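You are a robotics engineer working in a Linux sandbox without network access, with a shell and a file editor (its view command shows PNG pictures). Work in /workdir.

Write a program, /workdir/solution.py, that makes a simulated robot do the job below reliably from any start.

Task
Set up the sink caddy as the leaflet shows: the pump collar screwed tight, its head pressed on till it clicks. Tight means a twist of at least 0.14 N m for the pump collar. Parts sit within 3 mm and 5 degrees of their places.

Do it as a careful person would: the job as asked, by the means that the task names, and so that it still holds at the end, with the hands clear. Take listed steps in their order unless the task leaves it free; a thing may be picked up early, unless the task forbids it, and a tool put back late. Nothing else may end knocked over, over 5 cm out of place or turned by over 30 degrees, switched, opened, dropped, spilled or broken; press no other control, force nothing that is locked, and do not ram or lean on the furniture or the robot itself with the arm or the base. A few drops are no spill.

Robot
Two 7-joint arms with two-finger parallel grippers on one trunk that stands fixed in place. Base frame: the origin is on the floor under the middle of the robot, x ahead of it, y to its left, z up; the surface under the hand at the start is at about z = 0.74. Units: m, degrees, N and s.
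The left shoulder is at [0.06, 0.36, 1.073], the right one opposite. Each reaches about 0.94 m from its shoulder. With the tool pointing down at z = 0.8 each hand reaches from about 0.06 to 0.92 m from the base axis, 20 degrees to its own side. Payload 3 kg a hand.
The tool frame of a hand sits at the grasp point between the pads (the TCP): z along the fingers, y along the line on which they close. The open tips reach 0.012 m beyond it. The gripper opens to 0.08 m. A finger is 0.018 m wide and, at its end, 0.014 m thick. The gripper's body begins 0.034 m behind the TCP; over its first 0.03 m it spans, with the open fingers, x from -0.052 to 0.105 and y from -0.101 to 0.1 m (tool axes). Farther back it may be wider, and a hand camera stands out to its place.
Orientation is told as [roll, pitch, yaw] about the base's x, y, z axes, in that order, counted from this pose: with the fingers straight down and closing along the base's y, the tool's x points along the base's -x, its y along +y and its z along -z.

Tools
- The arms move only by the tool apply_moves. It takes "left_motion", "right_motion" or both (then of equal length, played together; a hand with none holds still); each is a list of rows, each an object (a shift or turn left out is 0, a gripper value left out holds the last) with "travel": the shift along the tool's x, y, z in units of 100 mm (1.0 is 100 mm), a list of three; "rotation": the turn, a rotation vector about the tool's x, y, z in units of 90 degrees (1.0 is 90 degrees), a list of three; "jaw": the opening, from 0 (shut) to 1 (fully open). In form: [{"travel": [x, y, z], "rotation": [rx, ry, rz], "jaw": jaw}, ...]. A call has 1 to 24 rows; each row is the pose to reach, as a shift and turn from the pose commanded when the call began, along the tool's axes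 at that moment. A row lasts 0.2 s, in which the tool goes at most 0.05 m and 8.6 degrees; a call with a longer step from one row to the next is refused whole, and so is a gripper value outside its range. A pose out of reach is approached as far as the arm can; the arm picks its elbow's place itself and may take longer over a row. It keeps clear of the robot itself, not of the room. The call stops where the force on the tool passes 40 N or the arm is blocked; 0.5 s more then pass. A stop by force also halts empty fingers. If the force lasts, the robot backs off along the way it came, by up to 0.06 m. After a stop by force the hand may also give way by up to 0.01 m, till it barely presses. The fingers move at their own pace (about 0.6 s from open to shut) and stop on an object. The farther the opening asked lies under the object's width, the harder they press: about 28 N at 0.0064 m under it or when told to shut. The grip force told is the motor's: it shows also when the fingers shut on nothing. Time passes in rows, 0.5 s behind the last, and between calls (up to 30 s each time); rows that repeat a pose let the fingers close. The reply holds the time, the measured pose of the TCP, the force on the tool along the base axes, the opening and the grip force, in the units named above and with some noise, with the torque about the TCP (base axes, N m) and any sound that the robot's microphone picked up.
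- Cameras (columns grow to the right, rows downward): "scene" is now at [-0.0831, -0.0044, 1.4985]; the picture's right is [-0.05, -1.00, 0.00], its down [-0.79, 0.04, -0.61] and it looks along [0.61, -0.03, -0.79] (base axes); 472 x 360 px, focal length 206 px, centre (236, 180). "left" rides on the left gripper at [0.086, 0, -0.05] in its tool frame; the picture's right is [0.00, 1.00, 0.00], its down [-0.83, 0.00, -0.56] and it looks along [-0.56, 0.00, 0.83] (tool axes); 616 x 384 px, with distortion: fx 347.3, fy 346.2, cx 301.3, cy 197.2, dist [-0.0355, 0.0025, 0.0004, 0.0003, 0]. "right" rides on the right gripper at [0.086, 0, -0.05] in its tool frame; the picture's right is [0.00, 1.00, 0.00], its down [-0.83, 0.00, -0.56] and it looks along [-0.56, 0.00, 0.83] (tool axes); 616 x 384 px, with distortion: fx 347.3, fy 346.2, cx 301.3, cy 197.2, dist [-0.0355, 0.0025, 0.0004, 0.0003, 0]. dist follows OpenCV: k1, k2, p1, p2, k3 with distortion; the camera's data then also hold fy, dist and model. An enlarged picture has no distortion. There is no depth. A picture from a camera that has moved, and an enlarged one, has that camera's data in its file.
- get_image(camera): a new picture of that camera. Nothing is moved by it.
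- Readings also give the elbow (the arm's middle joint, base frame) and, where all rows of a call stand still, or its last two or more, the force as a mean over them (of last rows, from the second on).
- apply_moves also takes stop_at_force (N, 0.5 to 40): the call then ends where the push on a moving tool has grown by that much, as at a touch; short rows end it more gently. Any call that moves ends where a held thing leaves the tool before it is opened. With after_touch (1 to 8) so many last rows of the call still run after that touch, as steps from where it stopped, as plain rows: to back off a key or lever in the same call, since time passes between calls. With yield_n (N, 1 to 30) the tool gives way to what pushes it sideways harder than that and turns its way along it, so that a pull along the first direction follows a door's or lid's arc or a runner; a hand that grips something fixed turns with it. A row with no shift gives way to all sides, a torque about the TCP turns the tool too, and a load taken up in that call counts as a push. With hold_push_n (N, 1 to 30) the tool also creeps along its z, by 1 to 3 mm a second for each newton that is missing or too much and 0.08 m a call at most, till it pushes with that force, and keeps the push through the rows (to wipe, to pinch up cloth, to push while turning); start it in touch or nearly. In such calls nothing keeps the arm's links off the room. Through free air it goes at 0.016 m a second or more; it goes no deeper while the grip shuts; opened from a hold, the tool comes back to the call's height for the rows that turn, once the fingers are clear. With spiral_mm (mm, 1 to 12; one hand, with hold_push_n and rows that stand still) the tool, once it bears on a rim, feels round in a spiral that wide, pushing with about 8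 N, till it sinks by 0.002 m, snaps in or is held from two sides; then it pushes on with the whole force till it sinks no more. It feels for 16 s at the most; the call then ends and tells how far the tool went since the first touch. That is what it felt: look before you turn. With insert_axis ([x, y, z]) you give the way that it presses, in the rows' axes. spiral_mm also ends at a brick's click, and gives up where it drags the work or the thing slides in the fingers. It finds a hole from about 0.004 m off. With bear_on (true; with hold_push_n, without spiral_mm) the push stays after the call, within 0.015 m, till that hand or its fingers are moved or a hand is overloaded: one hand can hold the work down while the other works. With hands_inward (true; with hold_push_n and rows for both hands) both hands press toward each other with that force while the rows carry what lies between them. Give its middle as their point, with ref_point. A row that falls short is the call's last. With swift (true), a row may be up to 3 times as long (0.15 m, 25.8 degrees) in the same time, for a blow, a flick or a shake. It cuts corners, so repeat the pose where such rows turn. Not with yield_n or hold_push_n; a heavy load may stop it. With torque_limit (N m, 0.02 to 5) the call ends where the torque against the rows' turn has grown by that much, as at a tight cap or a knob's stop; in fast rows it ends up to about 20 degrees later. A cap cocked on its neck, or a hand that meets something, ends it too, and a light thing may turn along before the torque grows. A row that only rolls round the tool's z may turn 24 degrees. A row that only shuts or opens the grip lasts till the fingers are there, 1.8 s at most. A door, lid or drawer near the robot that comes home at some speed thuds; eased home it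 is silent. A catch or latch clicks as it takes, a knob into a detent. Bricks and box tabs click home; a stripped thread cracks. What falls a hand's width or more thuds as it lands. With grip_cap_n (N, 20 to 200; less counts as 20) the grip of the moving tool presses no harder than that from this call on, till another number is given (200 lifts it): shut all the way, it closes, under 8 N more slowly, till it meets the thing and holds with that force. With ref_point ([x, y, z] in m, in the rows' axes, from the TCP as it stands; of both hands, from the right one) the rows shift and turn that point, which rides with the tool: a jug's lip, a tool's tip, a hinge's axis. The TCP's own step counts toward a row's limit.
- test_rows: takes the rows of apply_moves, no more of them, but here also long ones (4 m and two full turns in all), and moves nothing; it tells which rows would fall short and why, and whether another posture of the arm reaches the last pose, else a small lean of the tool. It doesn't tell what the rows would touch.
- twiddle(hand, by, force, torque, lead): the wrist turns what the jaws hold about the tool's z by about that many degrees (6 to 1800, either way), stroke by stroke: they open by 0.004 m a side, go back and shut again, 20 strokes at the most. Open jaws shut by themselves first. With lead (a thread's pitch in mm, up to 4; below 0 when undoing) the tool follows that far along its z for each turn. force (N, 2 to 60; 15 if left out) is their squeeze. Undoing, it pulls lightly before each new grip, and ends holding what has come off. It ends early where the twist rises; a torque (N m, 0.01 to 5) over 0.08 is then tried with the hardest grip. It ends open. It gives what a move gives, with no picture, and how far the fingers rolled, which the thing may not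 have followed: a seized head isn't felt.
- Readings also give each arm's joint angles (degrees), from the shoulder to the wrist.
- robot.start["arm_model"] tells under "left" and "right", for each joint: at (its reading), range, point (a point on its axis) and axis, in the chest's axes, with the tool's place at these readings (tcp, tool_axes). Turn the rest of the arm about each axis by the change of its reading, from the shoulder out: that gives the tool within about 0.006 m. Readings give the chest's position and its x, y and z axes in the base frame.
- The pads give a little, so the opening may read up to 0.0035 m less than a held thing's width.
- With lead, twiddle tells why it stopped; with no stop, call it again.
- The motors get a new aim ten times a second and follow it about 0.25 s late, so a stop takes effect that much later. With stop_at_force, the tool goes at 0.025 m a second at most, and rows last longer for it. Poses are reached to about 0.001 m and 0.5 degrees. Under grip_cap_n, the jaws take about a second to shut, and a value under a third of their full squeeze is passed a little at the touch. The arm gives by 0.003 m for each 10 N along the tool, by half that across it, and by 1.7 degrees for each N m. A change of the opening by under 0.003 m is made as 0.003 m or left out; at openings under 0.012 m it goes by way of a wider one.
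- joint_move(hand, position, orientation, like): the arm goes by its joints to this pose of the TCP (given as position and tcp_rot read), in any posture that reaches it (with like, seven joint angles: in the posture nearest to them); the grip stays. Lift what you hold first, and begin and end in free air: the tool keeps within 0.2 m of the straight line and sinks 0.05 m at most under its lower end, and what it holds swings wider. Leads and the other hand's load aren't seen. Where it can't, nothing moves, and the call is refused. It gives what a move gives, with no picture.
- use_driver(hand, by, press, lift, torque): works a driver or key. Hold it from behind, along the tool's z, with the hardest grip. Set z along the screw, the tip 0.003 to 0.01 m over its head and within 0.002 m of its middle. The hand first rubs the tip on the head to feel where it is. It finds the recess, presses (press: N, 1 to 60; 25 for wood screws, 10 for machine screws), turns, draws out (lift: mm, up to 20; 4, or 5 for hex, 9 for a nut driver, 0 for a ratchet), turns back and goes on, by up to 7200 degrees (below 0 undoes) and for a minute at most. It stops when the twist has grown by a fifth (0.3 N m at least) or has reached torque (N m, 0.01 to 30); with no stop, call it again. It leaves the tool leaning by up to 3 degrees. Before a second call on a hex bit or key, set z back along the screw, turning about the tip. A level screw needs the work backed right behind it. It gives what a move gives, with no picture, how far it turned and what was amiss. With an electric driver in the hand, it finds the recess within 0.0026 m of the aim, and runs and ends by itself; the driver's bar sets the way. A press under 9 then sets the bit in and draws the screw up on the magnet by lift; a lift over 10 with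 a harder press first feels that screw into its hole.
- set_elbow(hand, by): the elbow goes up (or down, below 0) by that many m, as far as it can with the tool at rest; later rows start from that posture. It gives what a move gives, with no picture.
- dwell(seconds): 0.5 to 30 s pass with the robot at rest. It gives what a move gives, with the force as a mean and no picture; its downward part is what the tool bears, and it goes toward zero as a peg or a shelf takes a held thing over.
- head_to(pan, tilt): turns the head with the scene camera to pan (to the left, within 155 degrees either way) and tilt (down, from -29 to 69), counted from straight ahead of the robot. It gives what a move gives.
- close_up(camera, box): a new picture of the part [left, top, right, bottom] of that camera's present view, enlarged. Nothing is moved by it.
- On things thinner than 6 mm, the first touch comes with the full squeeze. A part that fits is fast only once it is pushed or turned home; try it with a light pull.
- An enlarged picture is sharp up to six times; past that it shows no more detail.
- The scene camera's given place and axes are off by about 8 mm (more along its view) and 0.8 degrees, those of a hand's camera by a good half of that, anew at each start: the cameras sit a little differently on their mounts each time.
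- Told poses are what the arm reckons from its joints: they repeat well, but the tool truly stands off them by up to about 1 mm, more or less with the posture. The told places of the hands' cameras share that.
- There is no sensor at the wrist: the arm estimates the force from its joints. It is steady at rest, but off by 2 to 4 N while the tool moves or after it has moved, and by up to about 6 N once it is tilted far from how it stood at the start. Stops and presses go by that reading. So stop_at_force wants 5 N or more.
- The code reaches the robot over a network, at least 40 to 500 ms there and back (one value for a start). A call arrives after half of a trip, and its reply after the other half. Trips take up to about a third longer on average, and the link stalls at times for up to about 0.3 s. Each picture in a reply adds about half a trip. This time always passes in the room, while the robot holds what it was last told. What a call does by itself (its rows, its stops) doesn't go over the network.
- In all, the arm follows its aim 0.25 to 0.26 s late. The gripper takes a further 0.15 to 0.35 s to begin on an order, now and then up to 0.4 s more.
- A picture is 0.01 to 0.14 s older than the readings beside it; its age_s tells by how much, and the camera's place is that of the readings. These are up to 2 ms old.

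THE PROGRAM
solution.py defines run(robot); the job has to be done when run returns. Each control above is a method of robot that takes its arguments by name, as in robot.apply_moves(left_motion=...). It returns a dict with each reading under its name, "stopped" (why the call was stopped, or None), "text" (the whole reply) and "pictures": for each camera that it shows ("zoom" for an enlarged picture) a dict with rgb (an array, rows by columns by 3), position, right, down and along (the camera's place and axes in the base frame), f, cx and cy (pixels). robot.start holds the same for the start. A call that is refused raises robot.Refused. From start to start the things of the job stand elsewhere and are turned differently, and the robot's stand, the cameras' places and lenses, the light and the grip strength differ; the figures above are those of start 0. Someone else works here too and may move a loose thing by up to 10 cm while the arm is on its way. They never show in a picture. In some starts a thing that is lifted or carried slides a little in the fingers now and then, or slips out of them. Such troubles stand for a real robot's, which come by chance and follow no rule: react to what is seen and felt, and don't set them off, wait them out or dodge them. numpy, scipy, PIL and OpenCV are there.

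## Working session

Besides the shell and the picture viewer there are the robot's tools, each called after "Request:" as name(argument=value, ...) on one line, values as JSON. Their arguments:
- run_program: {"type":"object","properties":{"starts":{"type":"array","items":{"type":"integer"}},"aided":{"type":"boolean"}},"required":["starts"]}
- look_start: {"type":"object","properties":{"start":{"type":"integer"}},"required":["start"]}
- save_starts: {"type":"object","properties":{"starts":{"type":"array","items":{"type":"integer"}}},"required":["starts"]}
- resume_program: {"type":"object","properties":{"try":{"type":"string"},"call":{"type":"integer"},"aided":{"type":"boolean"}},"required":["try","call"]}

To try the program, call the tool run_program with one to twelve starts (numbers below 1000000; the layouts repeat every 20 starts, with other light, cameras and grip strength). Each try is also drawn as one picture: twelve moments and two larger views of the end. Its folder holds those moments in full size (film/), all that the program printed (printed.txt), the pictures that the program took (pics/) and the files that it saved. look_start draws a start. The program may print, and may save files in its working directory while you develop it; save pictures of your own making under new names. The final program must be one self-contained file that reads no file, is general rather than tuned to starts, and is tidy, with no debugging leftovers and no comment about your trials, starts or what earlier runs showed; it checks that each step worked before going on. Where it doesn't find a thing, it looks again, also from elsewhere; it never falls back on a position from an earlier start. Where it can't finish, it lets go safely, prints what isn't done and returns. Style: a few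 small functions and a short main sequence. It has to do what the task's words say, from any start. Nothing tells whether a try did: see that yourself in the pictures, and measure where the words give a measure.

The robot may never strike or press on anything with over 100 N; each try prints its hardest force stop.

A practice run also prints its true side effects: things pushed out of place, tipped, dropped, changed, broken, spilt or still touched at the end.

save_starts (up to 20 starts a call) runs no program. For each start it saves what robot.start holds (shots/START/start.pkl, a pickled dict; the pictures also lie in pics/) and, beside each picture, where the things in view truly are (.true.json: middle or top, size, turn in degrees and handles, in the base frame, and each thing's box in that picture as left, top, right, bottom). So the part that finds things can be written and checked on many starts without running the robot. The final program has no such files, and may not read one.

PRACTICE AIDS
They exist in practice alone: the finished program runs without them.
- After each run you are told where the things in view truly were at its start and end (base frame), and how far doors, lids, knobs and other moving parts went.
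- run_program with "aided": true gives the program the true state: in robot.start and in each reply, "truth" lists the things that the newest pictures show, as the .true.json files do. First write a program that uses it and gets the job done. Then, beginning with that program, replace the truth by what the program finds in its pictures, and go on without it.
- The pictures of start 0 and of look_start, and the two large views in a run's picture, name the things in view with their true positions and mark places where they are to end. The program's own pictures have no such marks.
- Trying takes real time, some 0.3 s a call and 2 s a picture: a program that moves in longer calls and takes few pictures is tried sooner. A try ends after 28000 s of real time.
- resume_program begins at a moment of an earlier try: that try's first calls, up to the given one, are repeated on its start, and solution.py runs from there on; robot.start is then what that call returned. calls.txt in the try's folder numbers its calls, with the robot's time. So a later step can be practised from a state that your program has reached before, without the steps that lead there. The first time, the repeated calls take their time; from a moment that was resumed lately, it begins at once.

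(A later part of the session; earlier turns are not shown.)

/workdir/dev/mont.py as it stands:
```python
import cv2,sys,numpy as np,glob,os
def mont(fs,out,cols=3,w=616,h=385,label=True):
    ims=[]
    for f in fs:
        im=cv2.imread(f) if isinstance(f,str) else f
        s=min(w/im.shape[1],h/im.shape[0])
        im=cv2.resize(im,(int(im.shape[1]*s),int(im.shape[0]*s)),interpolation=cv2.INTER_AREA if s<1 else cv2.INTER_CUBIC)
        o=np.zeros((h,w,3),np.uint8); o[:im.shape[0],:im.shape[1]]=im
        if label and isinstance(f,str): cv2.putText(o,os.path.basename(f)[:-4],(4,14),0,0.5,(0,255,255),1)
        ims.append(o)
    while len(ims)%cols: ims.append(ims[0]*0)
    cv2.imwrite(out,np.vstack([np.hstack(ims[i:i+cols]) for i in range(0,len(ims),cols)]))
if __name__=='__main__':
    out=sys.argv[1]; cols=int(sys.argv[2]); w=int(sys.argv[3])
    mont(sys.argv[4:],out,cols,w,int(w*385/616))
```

Request:
run_program(starts=[72,73,74,75,76,77,78,79,80,81,82,83])

```text
start 72: the program ran to its end; ended at 1929 s after 828 calls; force stops 1, the hardest at 40 N; side effects: none; picture: runs/034_start72/film.png
truly, at the start (base frame, m): sink caddy middle [0.582, -0.224, 0.757], turned -95.0 degrees; cloth rail middle [0.655, 0.23, 0.822], turned 0.0 degrees; drip grid middle [0.529, 0.088, 0.773], turned 178.0 degrees; pink scourer middle [0.555, 0.245, 0.797], turned -90.0 degrees; brush cup middle [0.451, 0.067, 0.759], turned 118.0 degrees; palm brush middle [0.544, 0.393, 0.778], turned 89.0 degrees; amber bottle middle [0.725, 0.243, 0.789], turned 18.0 degrees; pump collar middle [0.515, 0.29, 0.767], turned -105.0 degrees; pump head middle [0.69, 0.077, 0.751], turned -124.0 degrees; caddy parts board middle [0.585, 0.15, 0.789],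 turned -90.0 degrees; caddy leaflet middle [0.892, -0.08, 0.873], turned -85.0 degrees
truly, at the end (base frame, m): sink caddy middle [0.582, -0.224, 0.757], turned -95.0 degrees; cloth rail middle [0.632, -0.228, 0.824], turned -5.0 degrees; drip grid middle [0.571, -0.223, 0.775], turned -95.0 degrees; pink scourer middle [0.571, -0.222, 0.804], turned -95.0 degrees; brush cup middle [0.564, -0.303, 0.773], turned 158.0 degrees; palm brush middle [0.564, -0.302, 0.797], turned -163.0 degrees; amber bottle middle [0.578, -0.143, 0.803], turned 175.0 degrees; pump collar middle [0.578, -0.143, 0.826], turned 27.0 degrees; pump head middle [0.564, -0.142, 0.882], turned -95.0 degrees

start 73: the program ran to its end; ended at 1672 s after 841 calls; force stops 0; side effects: none; picture: runs/034_start73/film.png
truly, at the start (base frame, m): sink caddy middle [0.633, -0.174, 0.757], turned -89.0 degrees; cloth rail middle [0.655, 0.28, 0.822], turned 0.0 degrees; drip grid middle [0.574, 0.168, 0.773], turned -86.0 degrees; pink scourer middle [0.555, 0.295, 0.797], turned -90.0 degrees; brush cup middle [0.588, 0.446, 0.759], turned 64.0 degrees; palm brush middle [0.452, 0.093, 0.778], turned 170.0 degrees; amber bottle middle [0.399, 0.2, 0.765], turned 74.0 degrees; pump collar middle [0.479, -0.085, 0.756], turned -11.0 degrees; pump head middle [0.468, 0.27, 0.751], turned -23.0 degrees; caddy parts board middle [0.585, 0.2, 0.789], turned -90.0 degrees; caddy leaflet middle [0.889, -0.008, 0.873], turned -94.0 degrees
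truly, at the end (base frame, m): sink caddy middle [0.633, -0.174, 0.757], turned -89.0 degrees; cloth rail middle [0.683, -0.173, 0.824], turned 1.0 degrees; drip grid middle [0.622, -0.174, 0.775], turned 91.0 degrees; pink scourer middle [0.622, -0.174, 0.804], turned -89.0 degrees; brush cup middle [0.623, -0.254, 0.773], turned 118.0 degrees; palm brush middle [0.623, -0.254, 0.797], turned 149.0 degrees; amber bottle middle [0.622, -0.094, 0.803], turned 1.0 degrees; pump collar middle [0.622, -0.094, 0.826], turned -29.0 degrees; pump head middle [0.607, -0.094, 0.882], turned -89.0 degrees

start 74: the program ran to its end; ended at 1507 s after 760 calls; force stops 0; side effects: none; picture: runs/034_start74/film.png
truly, at the start (base frame, m): sink caddy middle [0.424, -0.173, 0.757], turned -94.0 degrees; cloth rail middle [0.515, 0.305, 0.822], turned 4.0 degrees; drip grid middle [0.468, 0.059, 0.773], turned 83.0 degrees; pink scourer middle [0.414, 0.312, 0.797], turned -86.0 degrees; brush cup middle [0.304, 0.203, 0.759], turned 23.0 degrees; palm brush middle [0.459, 0.126, 0.79], turned -104.0 degrees; amber bottle middle [0.579, 0.204, 0.789], turned -125.0 degrees; pump collar middle [0.312, -0.05, 0.756], turned -95.0 degrees; pump head middle [0.358, 0.128, 0.751], turned 14.0 degrees; caddy parts board middle [0.451, 0.22, 0.789], turned -86.0 degrees; caddy leaflet middle [0.746, -0.034, 0.873], turned -89.0 degrees
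truly, at the end (base frame, m): sink caddy middle [0.424, -0.173, 0.757], turned -94.0 degrees; cloth rail middle [0.474, -0.176, 0.824], turned -4.0 degrees; drip grid middle [0.413, -0.172, 0.775], turned 86.0 degrees; pink scourer middle [0.413, -0.172, 0.804], turned -94.0 degrees; brush cup middle [0.407, -0.252, 0.773], turned -24.0 degrees; palm brush middle [0.408, -0.252, 0.797], turned 127.0 degrees; amber bottle middle [0.418, -0.091, 0.803], turned -94.0 degrees; pump collar middle [0.418, -0.091, 0.826], turned 11.0 degrees; pump head middle [0.403, -0.091, 0.881], turned -93.0 degrees

start 75: the program ran to its end; ended at 1703 s after 866 calls; force stops 0; side effects: none; picture: runs/034_start75/film.png
truly, at the start (base frame, m): sink caddy middle [0.547, -0.164, 0.757], turned -94.0 degrees; cloth rail middle [0.605, 0.28, 0.822], turned 0.0 degrees; drip grid middle [0.67, 0.333, 0.761], turned 90.0 degrees; pink scourer middle [0.505, 0.295, 0.797], turned -90.0 degrees; brush cup middle [0.653, 0.028, 0.759], turned 18.0 degrees; palm brush middle [0.519, 0.352, 0.79], turned -96.0 degrees; amber bottle middle [0.477, 0.12, 0.801], turned 2.0 degrees; pump collar middle [0.46, 0.502, 0.757], turned -63.0 degrees; pump head middle [0.668, 0.177, 0.751], turned 83.0 degrees; caddy parts board middle [0.535, 0.2, 0.789], turned -90.0 degrees; caddy leaflet middle [0.845, -0.051, 0.873], turned -100.0 degrees
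truly, at the end (base frame, m): sink caddy middle [0.547, -0.164, 0.757], turned -94.0 degrees; cloth rail middle [0.597, -0.167, 0.824], turned -4.0 degrees; drip grid middle [0.537, -0.163, 0.775], turned 86.0 degrees; pink scourer middle [0.537, -0.162, 0.804], turned -94.0 degrees; brush cup middle [0.53, -0.243, 0.773], turned 38.0 degrees; palm brush middle [0.531, -0.243, 0.797], turned -112.0 degrees; amber bottle middle [0.543, -0.083, 0.803], turned -4.0 degrees; pump collar middle [0.543, -0.083, 0.826], turned -177.0 degrees; pump head middle [0.529, -0.081, 0.882], turned -95.0 degrees
the fingers did not get the head

start 76: the program ran to its end; ended at 1918 s after 919 calls; force stops 0; side effects: none; picture: runs/034_start76/film.png
truly, at the start (base frame, m): sink caddy middle [0.527, -0.215, 0.757], turned -80.0 degrees; cloth rail middle [0.555, 0.23, 0.822], turned 0.0 degrees; drip grid middle [0.605, 0.221, 0.761], turned 5.0 degrees; pink scourer middle [0.455, 0.245, 0.797], turned -90.0 degrees; brush cup middle [0.411, 0.166, 0.771], turned -64.0 degrees; palm brush middle [0.351, 0.245, 0.778], turned -17.0 degrees; amber bottle middle [0.602, 0.066, 0.796], turned -40.0 degrees; pump collar middle [0.349, 0.005, 0.756], turned -144.0 degrees; pump head middle [0.404, -0.122, 0.751], turned 16.0 degrees; caddy parts board middle [0.485, 0.15, 0.789], turned -90.0 degrees; caddy leaflet middle [0.798, -0.094, 0.873], turned -89.0 degrees
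truly, at the end (base frame, m): sink caddy middle [0.527, -0.215, 0.757], turned -80.0 degrees; cloth rail middle [0.576, -0.206, 0.824], turned 10.0 degrees; drip grid middle [0.517, -0.217, 0.775], turned -80.0 degrees; pink scourer middle [0.516, -0.215, 0.804], turned -80.0 degrees; brush cup middle [0.531, -0.295, 0.773], turned 56.0 degrees; palm brush middle [0.53, -0.296, 0.797], turned -102.0 degrees; amber bottle middle [0.502, -0.138, 0.803], turned -170.0 degrees; pump collar middle [0.502, -0.138, 0.826], turned 174.0 degrees; pump head middle [0.487, -0.141, 0.881], turned -80.0 degrees
the cup is not where it was

start 77: the program ran to its end; ended at 1611 s after 606 calls; force stops 0; side effects: none; picture: runs/034_start77/film.png
truly, at the start (base frame, m): sink caddy middle [0.606, -0.237, 0.757], turned -87.0 degrees; cloth rail middle [0.658, 0.244, 0.822], turned -3.0 degrees; drip grid middle [0.591, 0.396, 0.768], turned -148.0 degrees; pink scourer middle [0.559, 0.264, 0.797], turned -93.0 degrees; brush cup middle [0.497, 0.166, 0.771], turned -102.0 degrees; palm brush middle [0.493, 0.404, 0.778], turned -160.0 degrees; amber bottle middle [0.554, 0.083, 0.801], turned 100.0 degrees; pump collar middle [0.743, 0.108, 0.756], turned 104.0 degrees; pump head middle [0.744, 0.251, 0.751], turned 38.0 degrees; caddy parts board middle [0.584, 0.168, 0.789], turned -93.0 degrees
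truly, at the end (base frame, m): sink caddy middle [0.605, -0.238, 0.757], turned -87.0 degrees; cloth rail middle [0.658, 0.244, 0.822], turned -3.0 degrees; drip grid middle [0.591, 0.396, 0.768], turned -148.0 degrees; pink scourer middle [0.559, 0.264, 0.797], turned -93.0 degrees; brush cup middle [0.497, 0.166, 0.771], turned -102.0 degrees; palm brush middle [0.493, 0.404, 0.778], turned -160.0 degrees; amber bottle middle [0.59, -0.158, 0.803], turned -175.0 degrees; pump collar middle [0.59, -0.158, 0.826], turned 5.0 degrees; pump head middle [0.693, 0.146, 0.754], turned -37.0 degrees
the fingers did not get the collar
the head slipped out of the fingers
the head slipped out of the fingers
no way to move the head
no way to move the head
no way to move the head
no way to move the head
no way to move the head
no way to move the head
not done: head, grid, scourer, cup, brush, rail

start 78: the program ran to its end; ended at 2143 s after 937 calls; force stops 0; side effects: none; picture: runs/034_start78/film.png
truly, at the start (base frame, m): sink caddy middle [0.621, -0.229, 0.757], turned -87.0 degrees; cloth rail middle [0.655, 0.23, 0.822], turned 0.0 degrees; drip grid middle [0.482, 0.363, 0.767], turned -29.0 degrees; pink scourer middle [0.555, 0.245, 0.797], turned -90.0 degrees; brush cup middle [0.468, -0.056, 0.765], turned -25.0 degrees; palm brush middle [0.72, 0.305, 0.778], turned 154.0 degrees; amber bottle middle [0.738, -0.038, 0.789], turned 1.0 degrees; pump collar middle [0.548, 0.008, 0.767], turned 134.0 degrees; pump head middle [0.715, 0.162, 0.751], turned -100.0 degrees; caddy parts board middle [0.585, 0.15, 0.789], turned -90.0 degrees; caddy leaflet middle [0.914, -0.108, 0.873], turned -90.0 degrees
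truly, at the end (base frame, m): sink caddy middle [0.621, -0.229, 0.757], turned -87.0 degrees; cloth rail middle [0.67, -0.227, 0.824], turned 3.0 degrees; drip grid middle [0.61, -0.23, 0.775], turned 93.0 degrees; pink scourer middle [0.609, -0.23, 0.804], turned -86.0 degrees; brush cup middle [0.614, -0.31, 0.773], turned -30.0 degrees; palm brush middle [0.614, -0.31, 0.797], turned 107.0 degrees; amber bottle middle [0.605, -0.15, 0.803], turned 3.0 degrees; pump collar middle [0.605, -0.15, 0.826], turned 180.0 degrees; pump head middle [0.591, -0.151, 0.881], turned -85.0 degrees
the bottle is not where it was
the brush slipped out of the fingers

start 79: the program ran to its end; ended at 1770 s after 821 calls; force stops 0; side effects: none; picture: runs/034_start79/film.png
truly, at the start (base frame, m): sink caddy middle [0.628, -0.176, 0.757], turned -81.0 degrees; cloth rail middle [0.705, 0.28, 0.822], turned 0.0 degrees; drip grid middle [0.529, 0.422, 0.761], turned -28.0 degrees; pink scourer middle [0.605, 0.295, 0.797], turned -90.0 degrees; brush cup middle [0.503, 0.201, 0.759], turned 95.0 degrees; palm brush middle [0.792, 0.098, 0.762], turned -84.0 degrees; amber bottle middle [0.78, 0.333, 0.789], turned 100.0 degrees; pump collar middle [0.777, -0.04, 0.756], turned -38.0 degrees; pump head middle [0.554, 0.066, 0.763], turned 153.0 degrees; caddy parts board middle [0.635, 0.2, 0.789], turned -90.0 degrees; caddy leaflet middle [0.959, -0.009, 0.873], turned -95.0 degrees
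truly, at the end (base frame, m): sink caddy middle [0.628, -0.176, 0.757], turned -81.0 degrees; cloth rail middle [0.678, -0.168, 0.824], turned 9.0 degrees; drip grid middle [0.617, -0.178, 0.775], turned -81.0 degrees; pink scourer middle [0.617, -0.177, 0.804], turned -81.0 degrees; brush cup middle [0.631, -0.256, 0.773], turned 162.0 degrees; palm brush middle [0.63, -0.256, 0.797], turned 15.0 degrees; amber bottle middle [0.605, -0.099, 0.803], turned -171.0 degrees; pump collar middle [0.605, -0.099, 0.826], turned -30.0 degrees; pump head middle [0.59, -0.101, 0.882], turned -82.0 degrees

start 80: the program ran to its end; ended at 1589 s after 838 calls; force stops 0; side effects: none; picture: runs/034_start80/film.png
truly, at the start (base frame, m): sink caddy middle [0.568, -0.198, 0.757], turned -83.0 degrees; cloth rail middle [0.605, 0.23, 0.822], turned 0.0 degrees; drip grid middle [0.387, 0.215, 0.761], turned -160.0 degrees; pink scourer middle [0.505, 0.245, 0.797], turned -90.0 degrees; brush cup middle [0.418, 0.068, 0.759], turned 46.0 degrees; palm brush middle [0.654, 0.26, 0.778], turned -122.0 degrees; amber bottle middle [0.515, 0.048, 0.801], turned 81.0 degrees; pump collar middle [0.705, 0.05, 0.756], turned 158.0 degrees; pump head middle [0.46, -0.071, 0.752], turned -1.0 degrees; caddy parts board middle [0.535, 0.15, 0.789], turned -90.0 degrees; caddy leaflet middle [0.842, -0.09, 0.873], turned -83.0 degrees
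truly, at the end (base frame, m): sink caddy middle [0.568, -0.198, 0.757], turned -83.0 degrees; cloth rail middle [0.618, -0.192, 0.824], turned 6.0 degrees; drip grid middle [0.558, -0.198, 0.775], turned 97.0 degrees; pink scourer middle [0.557, -0.199, 0.804], turned -84.0 degrees; brush cup middle [0.568, -0.278, 0.773], turned 87.0 degrees; palm brush middle [0.567, -0.278, 0.797], turned 74.0 degrees; amber bottle middle [0.549, -0.119, 0.803], turned 97.0 degrees; pump collar middle [0.549, -0.119, 0.826], turned 82.0 degrees; pump head middle [0.534, -0.12, 0.881], turned -84.0 degrees

start 81: the program ran to its end; ended at 2868 s after 983 calls; force stops 1, the hardest at 47 N; side effects: sc head on the floor; picture: runs/034_start81/film.png
truly, at the start (base frame, m): sink caddy middle [0.648, -0.238, 0.757], turned -98.0 degrees; cloth rail middle [0.72, 0.237, 0.822], turned -9.0 degrees; drip grid middle [0.656, 0.34, 0.773], turned 180.0 degrees; pink scourer middle [0.623, 0.267, 0.797], turned -99.0 degrees; brush cup middle [0.494, 0.007, 0.759], turned -2.0 degrees; palm brush middle [0.649, 0.04, 0.79], turned -178.0 degrees; amber bottle middle [0.521, 0.249, 0.794], turned -28.0 degrees; pump collar middle [0.746, -0.252, 0.756], turned -119.0 degrees; pump head middle [0.705, 0.033, 0.763], turned 171.0 degrees; caddy parts board middle [0.638, 0.169, 0.789], turned -99.0 degrees; caddy leaflet middle [0.939, -0.056, 0.873], turned -89.0 degrees
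truly, at the end (base frame, m): sink caddy middle [0.648, -0.238, 0.757], turned -98.0 degrees; cloth rail middle [0.72, 0.237, 0.822], turned -9.0 degrees; drip grid middle [0.656, 0.34, 0.773], turned 180.0 degrees; pink scourer middle [0.623, 0.267, 0.797], turned -99.0 degrees; brush cup middle [0.494, 0.007, 0.759], turned -2.0 degrees; palm brush middle [0.649, 0.04, 0.79], turned -178.0 degrees; amber bottle middle [0.647, -0.158, 0.803], turned -7.0 degrees; pump collar middle [0.647, -0.158, 0.826], turned -48.0 degrees; pump head middle [0.371, -0.79, 0.009], turned 78.0 degrees
the head slipped out of the fingers
the head slipped out of the fingers
the fingers did not get the head
the fingers did not get the head
the head sits badly in the hand
the head slipped out of the fingers
the head was not found
the head was not found
not done: head, grid, scourer, cup, brush, rail

start 82: the program ran to its end; ended at 1502 s after 822 calls; force stops 0; side effects: none; picture: runs/034_start82/film.png
truly, at the start (base frame, m): sink caddy middle [0.579, -0.226, 0.757], turned -100.0 degrees; cloth rail middle [0.655, 0.23, 0.822], turned 0.0 degrees; drip grid middle [0.498, 0.317, 0.773], turned -107.0 degrees; pink scourer middle [0.555, 0.245, 0.797], turned -90.0 degrees; brush cup middle [0.567, 0.098, 0.771], turned 33.0 degrees; palm brush middle [0.714, -0.1, 0.778], turned 101.0 degrees; amber bottle middle [0.45, 0.026, 0.789], turned 55.0 degrees; pump collar middle [0.753, 0.229, 0.756], turned -130.0 degrees; pump head middle [0.455, 0.149, 0.751], turned -92.0 degrees; caddy parts board middle [0.585, 0.15, 0.789], turned -90.0 degrees; caddy leaflet middle [0.89, -0.08, 0.873], turned -88.0 degrees
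truly, at the end (base frame, m): sink caddy middle [0.579, -0.226, 0.757], turned -100.0 degrees; cloth rail middle [0.628, -0.235, 0.824], turned -10.0 degrees; drip grid middle [0.568, -0.224, 0.775], turned 80.0 degrees; pink scourer middle [0.567, -0.224, 0.804], turned -100.0 degrees; brush cup middle [0.554, -0.303, 0.773], turned -42.0 degrees; palm brush middle [0.553, -0.303, 0.797], turned 41.0 degrees; amber bottle middle [0.583, -0.146, 0.803], turned 80.0 degrees; pump collar middle [0.583, -0.146, 0.826], turned 56.0 degrees; pump head middle [0.568, -0.143, 0.882], turned -102.0 degrees

start 83: the program ran to its end; ended at 1843 s after 897 calls; force stops 0; side effects: none; picture: runs/034_start83/film.png
truly, at the start (base frame, m): sink caddy middle [0.616, -0.156, 0.757], turned -89.0 degrees; cloth rail middle [0.655, 0.28, 0.822], turned 0.0 degrees; drip grid middle [0.723, 0.224, 0.761], turned -53.0 degrees; pink scourer middle [0.555, 0.295, 0.797], turned -90.0 degrees; brush cup middle [0.48, -0.046, 0.759], turned 19.0 degrees; palm brush middle [0.431, 0.368, 0.761], turned 84.0 degrees; amber bottle middle [0.576, 0.128, 0.801], turned 95.0 degrees; pump collar middle [0.643, 0.143, 0.767], turned 143.0 degrees; pump head middle [0.474, 0.108, 0.751], turned 63.0 degrees; caddy parts board middle [0.585, 0.2, 0.789], turned -90.0 degrees
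truly, at the end (base frame, m): sink caddy middle [0.616, -0.156, 0.757], turned -89.0 degrees; cloth rail middle [0.666, -0.155, 0.824], turned 1.0 degrees; drip grid middle [0.605, -0.156, 0.775], turned -90.0 degrees; pink scourer middle [0.605, -0.157, 0.804], turned -89.0 degrees; brush cup middle [0.606, -0.236, 0.773], turned 126.0 degrees; palm brush middle [0.606, -0.236, 0.797], turned -18.0 degrees; amber bottle middle [0.605, -0.076, 0.803], turned 1.0 degrees; pump collar middle [0.605, -0.076, 0.826], turned -41.0 degrees; pump head middle [0.59, -0.076, 0.881], turned -90.0 degrees
the head is not where it was
```

```bash
cd /workdir; ls runs/034_start77; ls runs/034_start77/pics | wc -l; ls runs/034_start77/film; cat runs/034_start77/pics/$(ls runs/034_start77/pics | grep right.json | tail -1); echo; awk '{printf "%s %s %s|", $1,int($2),substr($4,1,5)}' runs/034_start77/calls.txt | cut -d'|' -f 290-470; ls runs/034_start77/pics/*.png | xargs -n1 basename | sed 's/.png//;s/_left/l/;s/_right/r/;s/_zoom/z/' | tr '\n' ' '
```

```text
calls.txt
film
film.png
pics
printed.txt
solution.py
374
00_0s.png
01_45s.png
02_93s.png
03_168s.png
04_242s.png
05_306s.png
06_464s.png
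07_599s.png
08_894s.png
09_1244s.png
10_1400s.png
11_1611s.png
{"position": [0.4373, -0.1155, 1.2182], "right": [-0.1426, 0.9898, 0.0042], "down": [0.6605, 0.092, 0.7452], "along": [0.7372, 0.109, -0.6669], "f": 347.3, "cx": 301.3, "cy": 197.2, "fy": 346.2, "dist": [-0.0355, 0.0025, 0.0004, 0.0003, 0], "model": "radial", "age_s": 0.026}
290 714 apply|291 731 apply|292 733 dwell|293 733 get_i|294 734 dwell|295 734 get_i|296 735 close|297 742 apply|298 743 apply|299 745 dwell|300 745 get_i|301 747 joint|302 749 dwell|303 749 get_i|304 749 close|305 756 joint|306 757 dwell|307 757 get_i|308 758 close|309 764 joint|310 766 joint|311 769 joint|312 772 joint|313 773 apply|314 775 joint|315 777 joint|316 778 dwell|317 778 get_i|318 779 close|319 780 apply|320 783 apply|321 846 twidd|322 847 apply|323 849 apply|324 850 dwell|325 850 get_i|326 851 close|327 855 joint|328 857 joint|329 858 dwell|330 859 get_i|331 859 close|332 862 joint|333 864 joint|334 866 joint|335 867 dwell|336 867 get_i|337 867 close|338 876 joint|339 878 joint|340 880 joint|341 882 joint|342 894 apply|343 897 joint|344 900 joint|345 901 dwell|346 902 get_i|347 902 close|348 903 apply|349 906 apply|350 908 apply|351 909 dwell|352 911 apply|353 912 dwell|354 913 get_i|355 913 close|356 918 joint|357 920 dwell|358 921 apply|359 923 apply|360 924 apply|361 927 joint|362 930 joint|363 934 joint|364 936 dwell|365 936 get_i|366 941 joint|367 942 dwell|368 943 get_i|369 944 joint|370 946 dwell|371 946 get_i|372 951 joint|373 952 dwell|374 952 get_i|375 955 joint|376 957 joint|377 960 joint|378 962 joint|379 964 dwell|380 964 get_i|381 969 joint|382 970 dwell|383 971 get_i|384 972 joint|385 973 dwell|386 974 get_i|387 990 joint|388 992 joint|389 995 joint|390 997 joint|391 998 dwell|392 999 get_i|393 1002 joint|394 1004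 joint|395 1006 dwell|396 1006 get_i|397 1008 joint|398 1010 joint|399 1012 dwell|400 1012 get_i|401 1031 joint|402 1033 joint|403 1034 dwell|404 1034 get_i|405 1035 close|406 1039 joint|407 1040 dwell|408 1040 get_i|409 1040 close|410 1053 joint|411 1055 joint|412 1066 apply|413 1069 joint|414 1072 joint|415 1073 dwell|416 1073 get_i|417 1074 close|418 1075 apply|419 1078 apply|420 1079 apply|421 1081 dwell|422 1083 apply|423 1084 dwell|424 1084 get_i|425 1084 close|426 1089 joint|427 1090 dwell|428 1092 apply|429 1093 apply|430 1095 apply|431 1097 joint|432 1100 joint|433 1105 joint|434 1106 dwell|435 1106 get_i|436 1112 joint|437 1113 dwell|438 1113 get_i|439 1116 joint|440 1117 dwell|441 1117 get_i|442 1123 joint|443 1124 dwell|444 1125 get_i|445 1129 joint|446 1132 joint|447 1134 joint|448 1136 dwell|449 1136 get_i|450 1141 joint|451 1142 dwell|452 1142 get_i|453 1144 joint|454 1145 dwell|455 1146 get_i|456 1162 joint|457 1164 joint|458 1167 joint|459 1169 joint|460 1170 dwell|461 1170 get_i|462 1174 joint|463 1175 dwell|464 1175 get_i|465 1182 joint|466 1184 dwell|467 1184 get_i|468 1201 joint|469 1202 joint|470 1204 dwell
000l 000r 000_scene 007r 011l 016r 020r 024r 032l 036l 039l 043l 047l 050l 054l 061r 065r 068r 074l 075z 079l 080z 083l 084z 088l 089z 093l 094z 099l 100z 103l 104z 108l 109z 112l 113z 117l 118z 121l 122z 127l 128z 132l 133z 136l 137z 141l 142z 145l 146z 149l 150z 154l 155z 162r 163z 171r 174r 179l 180z 184r 187l 188z 193l 194z 200l 201z 203r 207r 208z 212l 213z 217l 218z 228r 229z 241l 244l 247l 250l 256r 259r 262r 269l 272l 275l 279l 280z 286l 287z 295l 302l 307l 310r 311z 316l 319r 320z 323r 324z 332l 334r 335z 339l 342r 343z 346r 347z 357r 358z 366r 367z 371l 372z 377l 378z 388l 389z 396l 397z 407l 411l 414l 417l 423r 426r 429r 436l 440l 444l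 448l 449z 452l 453z 461l 462z 469l 470z 480l 484l 487l 490l 495r 498r 501r 507l 511l 514l 518l 519z 523l 524z 529l 532l 535l 538l 544r 547r 550r 556l 559l 562l 565l 571r 574r 577r 583l 586l 589l 592l 598r 601r 604r 610l 613l 616l 619l 624r 627r 630r 636l 639l 642l 645l 650r 653r 656r 
```

View /workdir/runs/034_start77/film.png

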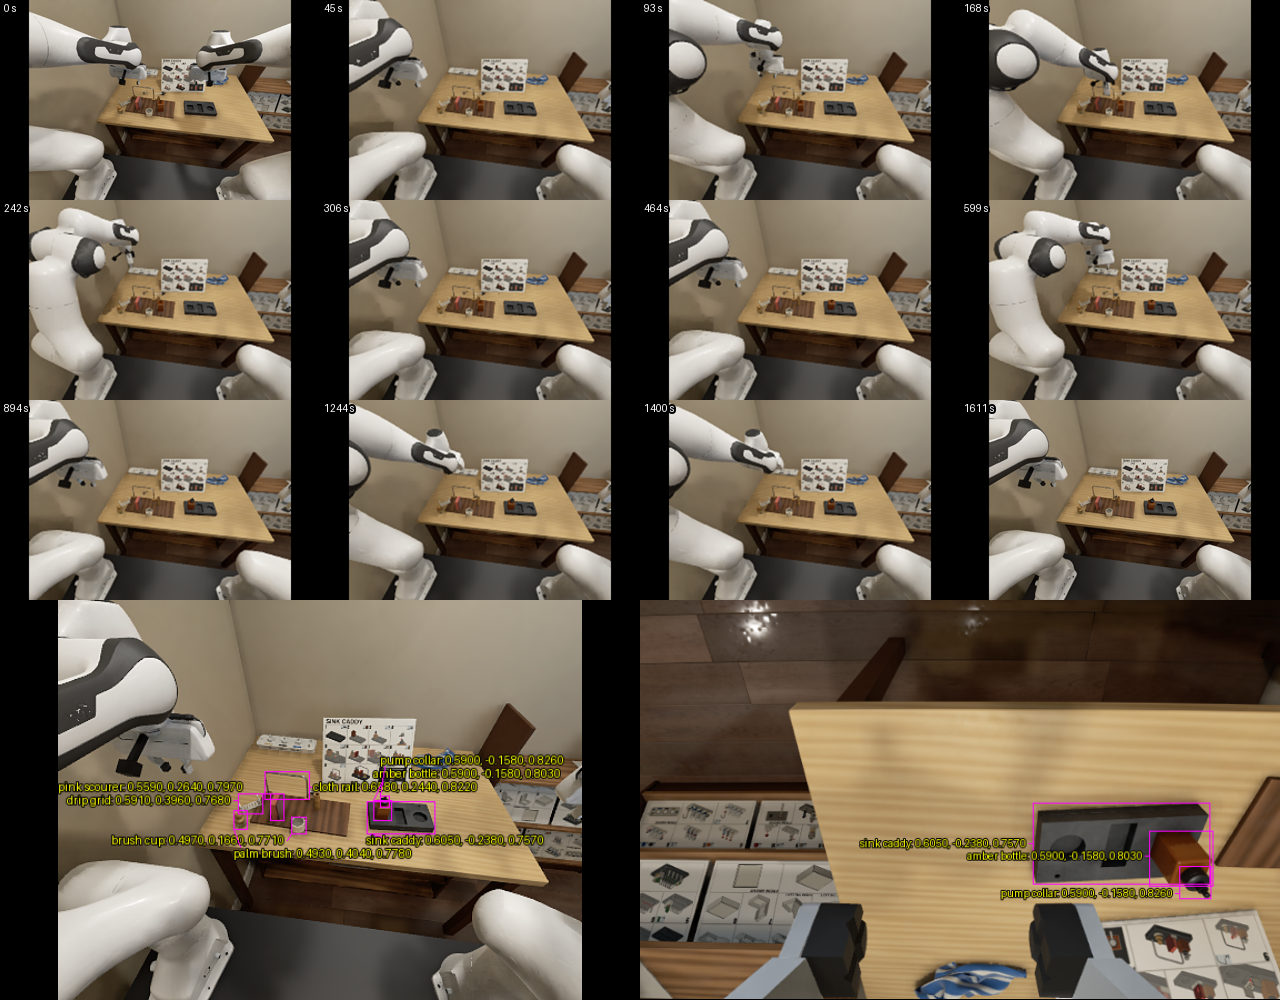

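```bash
cd /workdir/runs/034_start77/pics; python3 /workdir/dev/mont.py /workdir/m.png 3 460 388_left.png 396_left.png 448_left.png 461_left.png 469_left.png 507_left.png 518_left.png 519_zoom.png 524_zoom.png; cd ../../034_start81; awk '{printf "%s %s %s|", $1,int($2),substr($4,1,3)}' calls.txt | cut -d'|' -f 296-400 | cut -c1-100 >/dev/null; ls pics/*.png | xargs -n1 basename | sed 's/.png//;s/_left/l/;s/_right/r/;s/_zoom/z/' | sort -n | awk '$1+0>330' | tr '\n' ' '
```

```text
334r 335z 339l 340z 346l 347z 356r 357z 371l 375l 378l 381l 387r 390r 393r 400l 403l 407l 411l 412z 415l 416z 419l 420z 423l 424z 432l 433z 448l 451l 454l 457l 463r 466r 470r 476l 479l 483l 487l 488z 491l 492z 495l 496z 500l 501z 506l 507z 511l 512z 519r 520z 531l 535l 538l 541l 547r 550r 553r 559l 562l 566l 569l 570z 574l 575z 579l 580z 584l 585z 590l 591z 595l 596z 603r 604z 616l 619l 622l 625l 631r 634r 637r 644l 647l 651l 654l 655z 659l 660z 664l 665z 668l 669z 673l 674z 677l 678z 681l 682z 685l 686z 693r 694z 702r 703z 707r 711l 712z 714r 715z 719l 720z 724l 725z 732r 733z 742r 743z 746r 747z 750r 751z 754r 755z 762r 763z 777l 780l 783l 786l 792r 795r 798r 801r 804r 807r 810r 811z 814r 815z 817r 818z 822r 823z 828r 829z 836r 837z 841r 842z 850r 851z 854r 855z 858r 859z 862r 863z 867r 868z 871r 872z 877r 878z 885r 886z 890r 891z 899r 900z 903r 904z 907r 908z 911r 912z 916r 917z 920r 921z 926r 927z 934r 935z 940r 941z 949r 950z 953r 954z 957r 958z 961r 962z 966r 967z 970r 971z 976l 979l 982l 985l 988l 994r 997r 1000r 1003r 1006r 1009r 1012r 1015r 1018r 1022r 1023z 1026r 1027z 1030r 1031z 1034r 1035z 1039r 1040z 1044r 1045z 
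```

View /workdir/m.png

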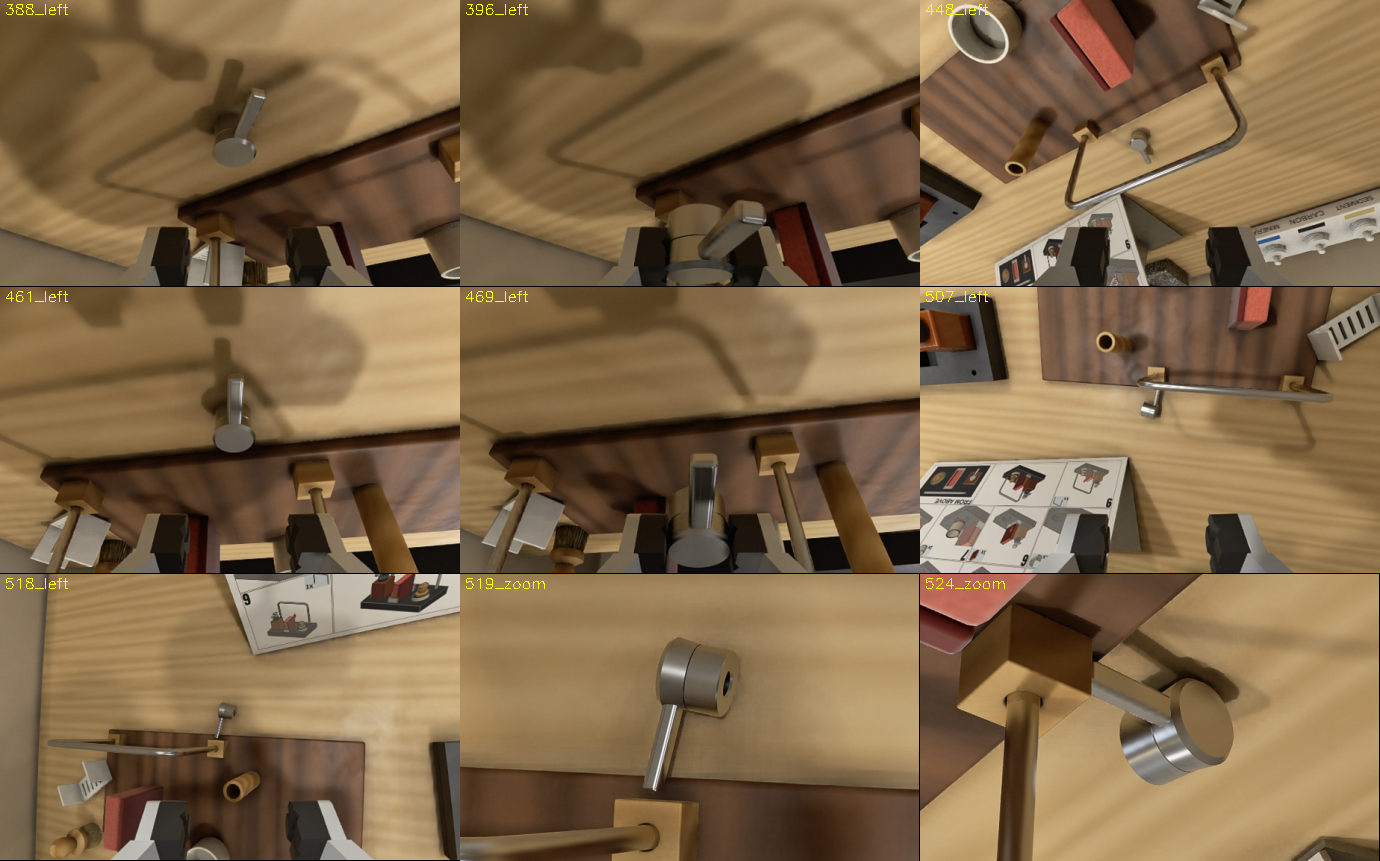

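```bash
cd /workdir/runs/034_start81/pics; python3 /workdir/dev/mont.py /workdir/m.png 4 380 356_right.png 411_left.png 423_left.png 432_left.png 491_left.png 511_left.png 519_right.png 574_left.png 595_left.png 603_right.png 659_left.png 685_left.png 693_right.png 702_right.png 732_right.png 742_right.png
```

```text
(no output)
```

View /workdir/m.png

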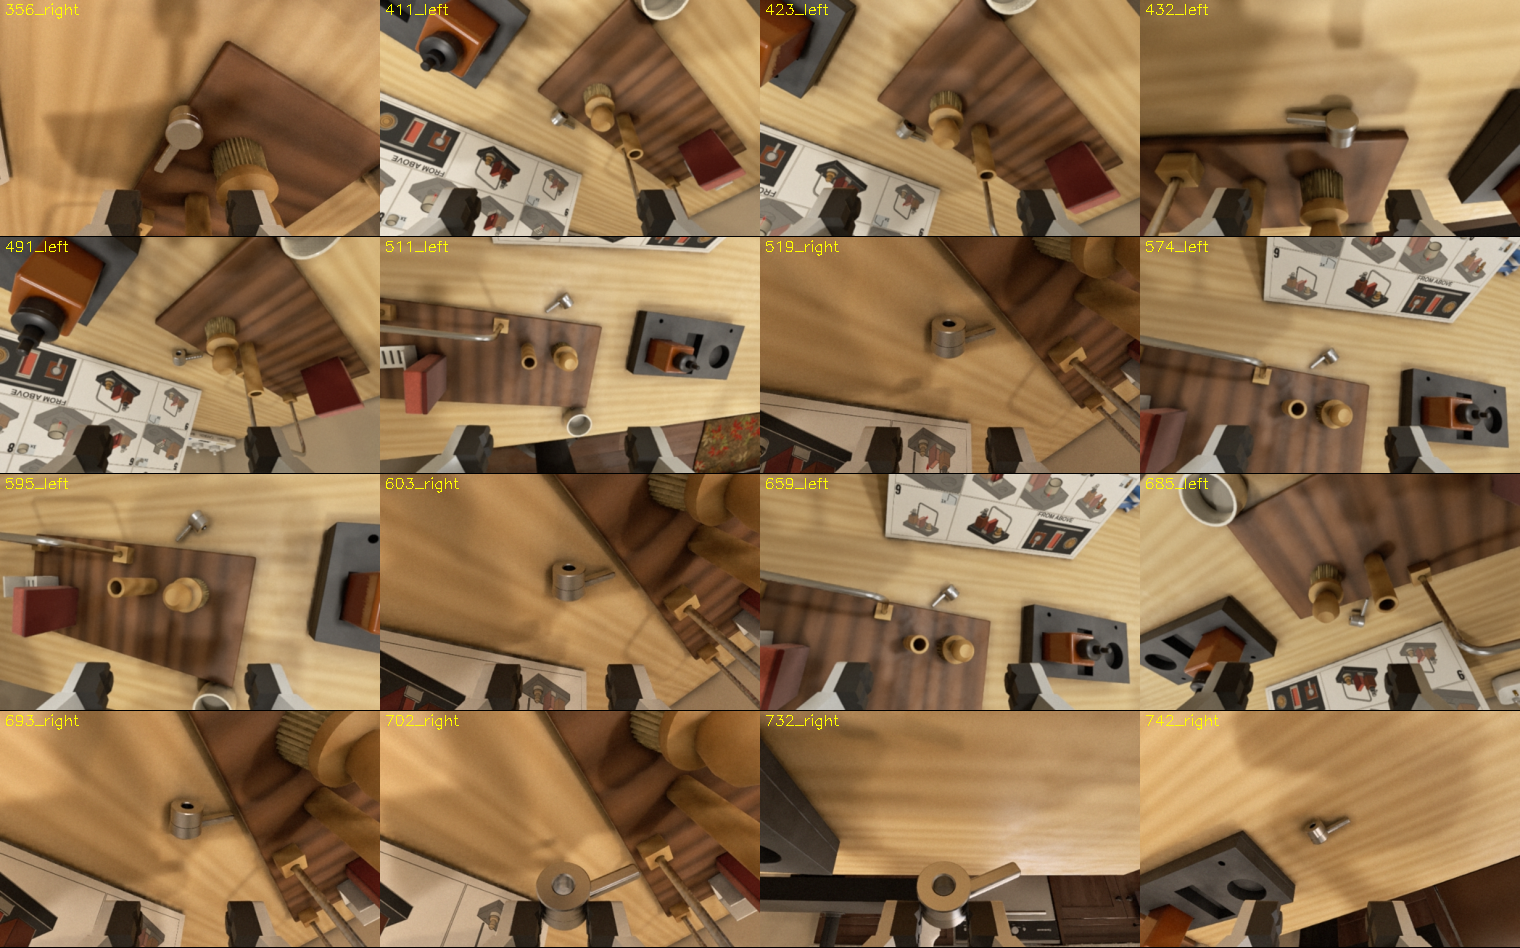

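```bash
cd /workdir/runs/034_start81/pics; python3 /workdir/dev/mont.py /workdir/m.png 4 380 711_left.png 762_right.png 814_right.png 828_right.png 836_right.png 841_right.png 854_right.png 877_right.png 885_right.png 890_right.png 903_right.png 926_right.png 934_right.png 940_right.png 953_right.png 970_right.png; cd /workdir; cat dev/t40.py | head -30; cat dev/fake.py; grep -n "def runworld" -A16 dev/*.py | head -30
```

```text
from lib import *
def state(d,call):
    w,Ps,D=runworld(d); P=[P for P in Ps if P.data['call']<=call][-1]
    w.poses=dict(P.poses); w.placed=list(P.done)
    for a,q,(T,wd,load) in zip(w.arms,P.data['joints'],P.tools):
        n=w.link.now; n[a.side+'_joint angles']=q; n[a.side+'_position']=T[:3,3]; n[a.side+'_gripper_width']=wd
        n[a.side+'_tcp_rot']=Rotation.from_matrix((T@DOWN)[:3,:3]).as_euler('xyz',degrees=True); a.load=load and Load(*load); a.aim=T
    return w
if __name__=='__main__':
    w=state('018_start2',390); print(w.arms[1].joints)
    qb=w.arms[1].joints
    w=state('018_start2',377); a=w.arms[1]; print(a.joints, a.load.name)
    print(a.tool_at(np.linspace(a.joints,qb,7))[:,:3,3], w.room_for(a,np.linspace(a.joints,qb,7)))
    for k in range(3):
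        r=w.route(a,qb); print(r.round(), a.tool_at(r)[:,:3,3].round(2).tolist())
import pickle, numpy as np
class Fake:
    class Refused(Exception): pass
    def __init__(s,i): s.start=pickle.load(open(f'/workdir/shots/{i}/start.pkl','rb'))
dev/lib.py:96:def runworld(d):
dev/lib.py-97-    Ps,D,M=rundata(d); w=World(Start(D)); w.wall,w.front=D['wall'],D['front']
dev/lib.py-98-    for a in w.arms: a.mount=M[a.side]
dev/lib.py-99-    for a,p in zip(w.arms,[(0.3,0.38,1.18),(0.3,-0.5,1.15)]): w.link.now[a.side+'_joint angles']=w.postures(a,pose(p)@DOWN)[0][0]
dev/lib.py-100-    return w,Ps,D
```

View /workdir/m.png

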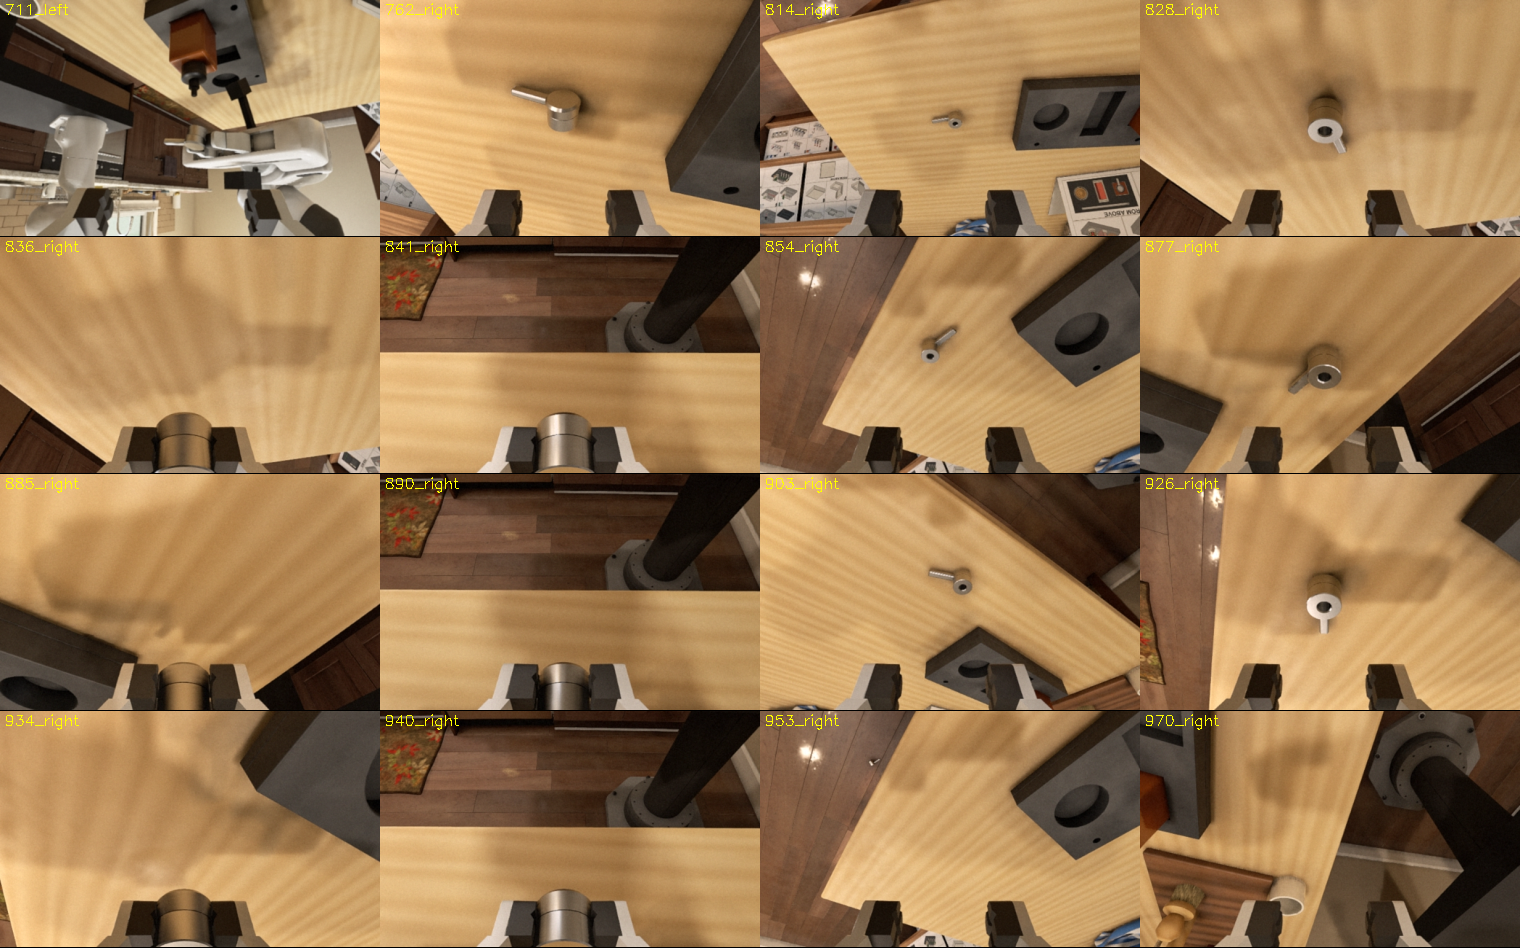

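```bash
cd /workdir; for f in runs/02[1-9]_*/log.txt; do if grep -q "head slipped\|get the head" $f; then echo "$(echo $f | cut -d/ -f2): $(grep -E "PLAN head|TROUBLE.*head|HOME head|fit head.*lean" $f | awk '/fit head/{l=$NF; next} {sub(/^ *[0-9.]+ #[0-9]+ /,""); if($1=="PLAN") printf "[lean %d] ", l; print}' | sed -e 's/PLAN head //; s/TROUBLE the head//; s/TROUBLE the fingers//; s/HOME head \(True\|False\).*/\1/; s/ \[[0-9., -]*\] [0-9]*s//; s/  [0-9]*s//; s/right/r/; s/left/l/; s/ tilt//; s/ out of the fingers//' | tr '\n' ';' | cut -c1-600)"; fi; done; cat dev/drops.py dev/drop_all.py; grep -c "PLAN head" runs/0*/log.txt | awk -F: '{s+=$2} END{print s}'
```

```text
022_start1: [lean 0] r w 25 0/0 final 6s; slipped; was not found; was not found; was not found; was not found; was not found; was not found; was not found; was not found;
025_start50: [lean 0] l w 25 0/0 insert; slipped;[lean 175] r w 25 11/60 set down; slipped;[lean 94] r w 25 50/43 insert; did not get the head;[lean 85] l w 55 10/75 insert;True;True;
027_start10: [lean 0] l w 25 0/0 insert; slipped;[lean 173] r w 25 4/60 set down;[lean 176] r w 25 3/60 set down;[lean 174] r w 25 4/60 set down;[lean 176] r w 25 3/60 set down;[lean 85] r w 25 22/75 insert;True;True;
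027_start16: [lean 0] r w 25 0/0 insert; slipped;[lean 0] l w 25 0/0 insert;True;True;
027_start19: [lean 0] l w 25 3/0 insert; slipped;[lean 174] r w 25 6/45 set down;[lean 177] r w 25 18/60 set down;[lean 174] r w 25 16/60 set down;[lean 91] r w 25 20/90 insert;True;True;
027_start4: [lean 0] l w 25 30/30 insert; slipped;[lean 11] r w 25 6/15 insert;True;True;
028_start20: False;[lean 28] r w 25 2/30 insert; slipped;False;True;False;False;False;False;False;False;False;False;False;[lean 84] r w 25 22/75 insert;True;True;
028_start22: False;[lean 0] l w 25 0/0 insert; slipped;False;False;False;True;False;False;False;False;[lean 20] r w 25 5/15 insert;True;True;
028_start26: False;[lean 0] l w 25 30/30 insert; slipped;False;False;True;False;False;False;False;False;False;False;[lean 175] r w 25 4/60 set down;False;False;False;False;False;False;False;False;[lean 173] l w 25 24/60 set down;False;False;False;False;False;False;False;False;False;[lean 84] r w 25 21/75 insert;True;True;
028_start31: False;[lean 0] r w 25 0/0 insert; slipped;False;True;False;False;False;False;False;False;False;False;[lean 176] r w 25 4/60 set down;False;False;False;False;False;False;False;False;False;False;[lean 175] l w 25 17/60 set down;False;False;False;False;False;False;False;[lean 177] r w 25 3/60 set down;False;False;False;False;False;False;False;[lean 175] r w 25 25/60 set down;False;False;False;False;False;False;False;[lean 174] r w 25 26/60 set down;False;False;False;False;False;False;False;False;False;False;False;False;False; was not found;False;True;False;False;False;False;False;False;False;[lea


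# ---- dev: forced drops
_G = [None]; _todo = {}
def _drop(world, arm, how):
    g = _G[0]; note("DROP", arm.load.name, how)
    if how == "askew":
        arm.move(pose(g.uniform(-0.008, 0.008, 3) * (X + Y)) @ arm.aim @ pose(turn=g.uniform(-7, 7, 3)), stop_at_force=10)
    if how == "midway":
        with suppress(NoWay):
            world.go(arm, pose(np.outer(g.uniform(0.25, 0.6, 6), (world.poses["caddy"][:3, 3] - arm.pose[:3, 3]) * (X + Y)) + 0.02 * Z) @ arm.pose, margin=0.01)
    w = arm.load.width
    world.link.call("apply_moves", **{arm.side + "_motion": [dict(jaw=min(1.0, (w + 0.006) / 0.08))]})
    world.link.call("dwell", seconds=1)
    arm.grip(w * SQUASH * (arm.load.name == "scourer"))
_take = take
def take(world, job):
    _take(world, job)
    q = _todo.get(job.name)
    if q and q[0] != "over" and "hand" not in world.poses:
        how = q.pop(0)
        if how != "no": _drop(world, job.arm, how)
_line_up = line_up
def line_up(world, arm, height, views):
    q = _todo.get(arm.load.name)
    if q and q[0] == "over": _drop(world, arm, q.pop(0))
    return _line_up(world, arm, height, views)
_run2 = run
def run(robot):
    g = _G[0] = np.random.default_rng(int(abs(robot.start["left_position"][0] * 1e4) + abs(robot.start["right_position"][1] * 1e6)) + SALT)
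    _todo.update(schedule(g)); note("SCHEDULE", _todo)
    _run2(robot)
SALT = 3
def schedule(g):
    names = list(g.permutation(list(PARTS)[:-1])[:3]) + ["rail"] * (g.random() < 0.3)
    return {str(n): [str(g.choice(["lift", "askew", "midway", "over"], p=[0.25, 0.45, 0.2, 0.1]))] for n in names}
106
```

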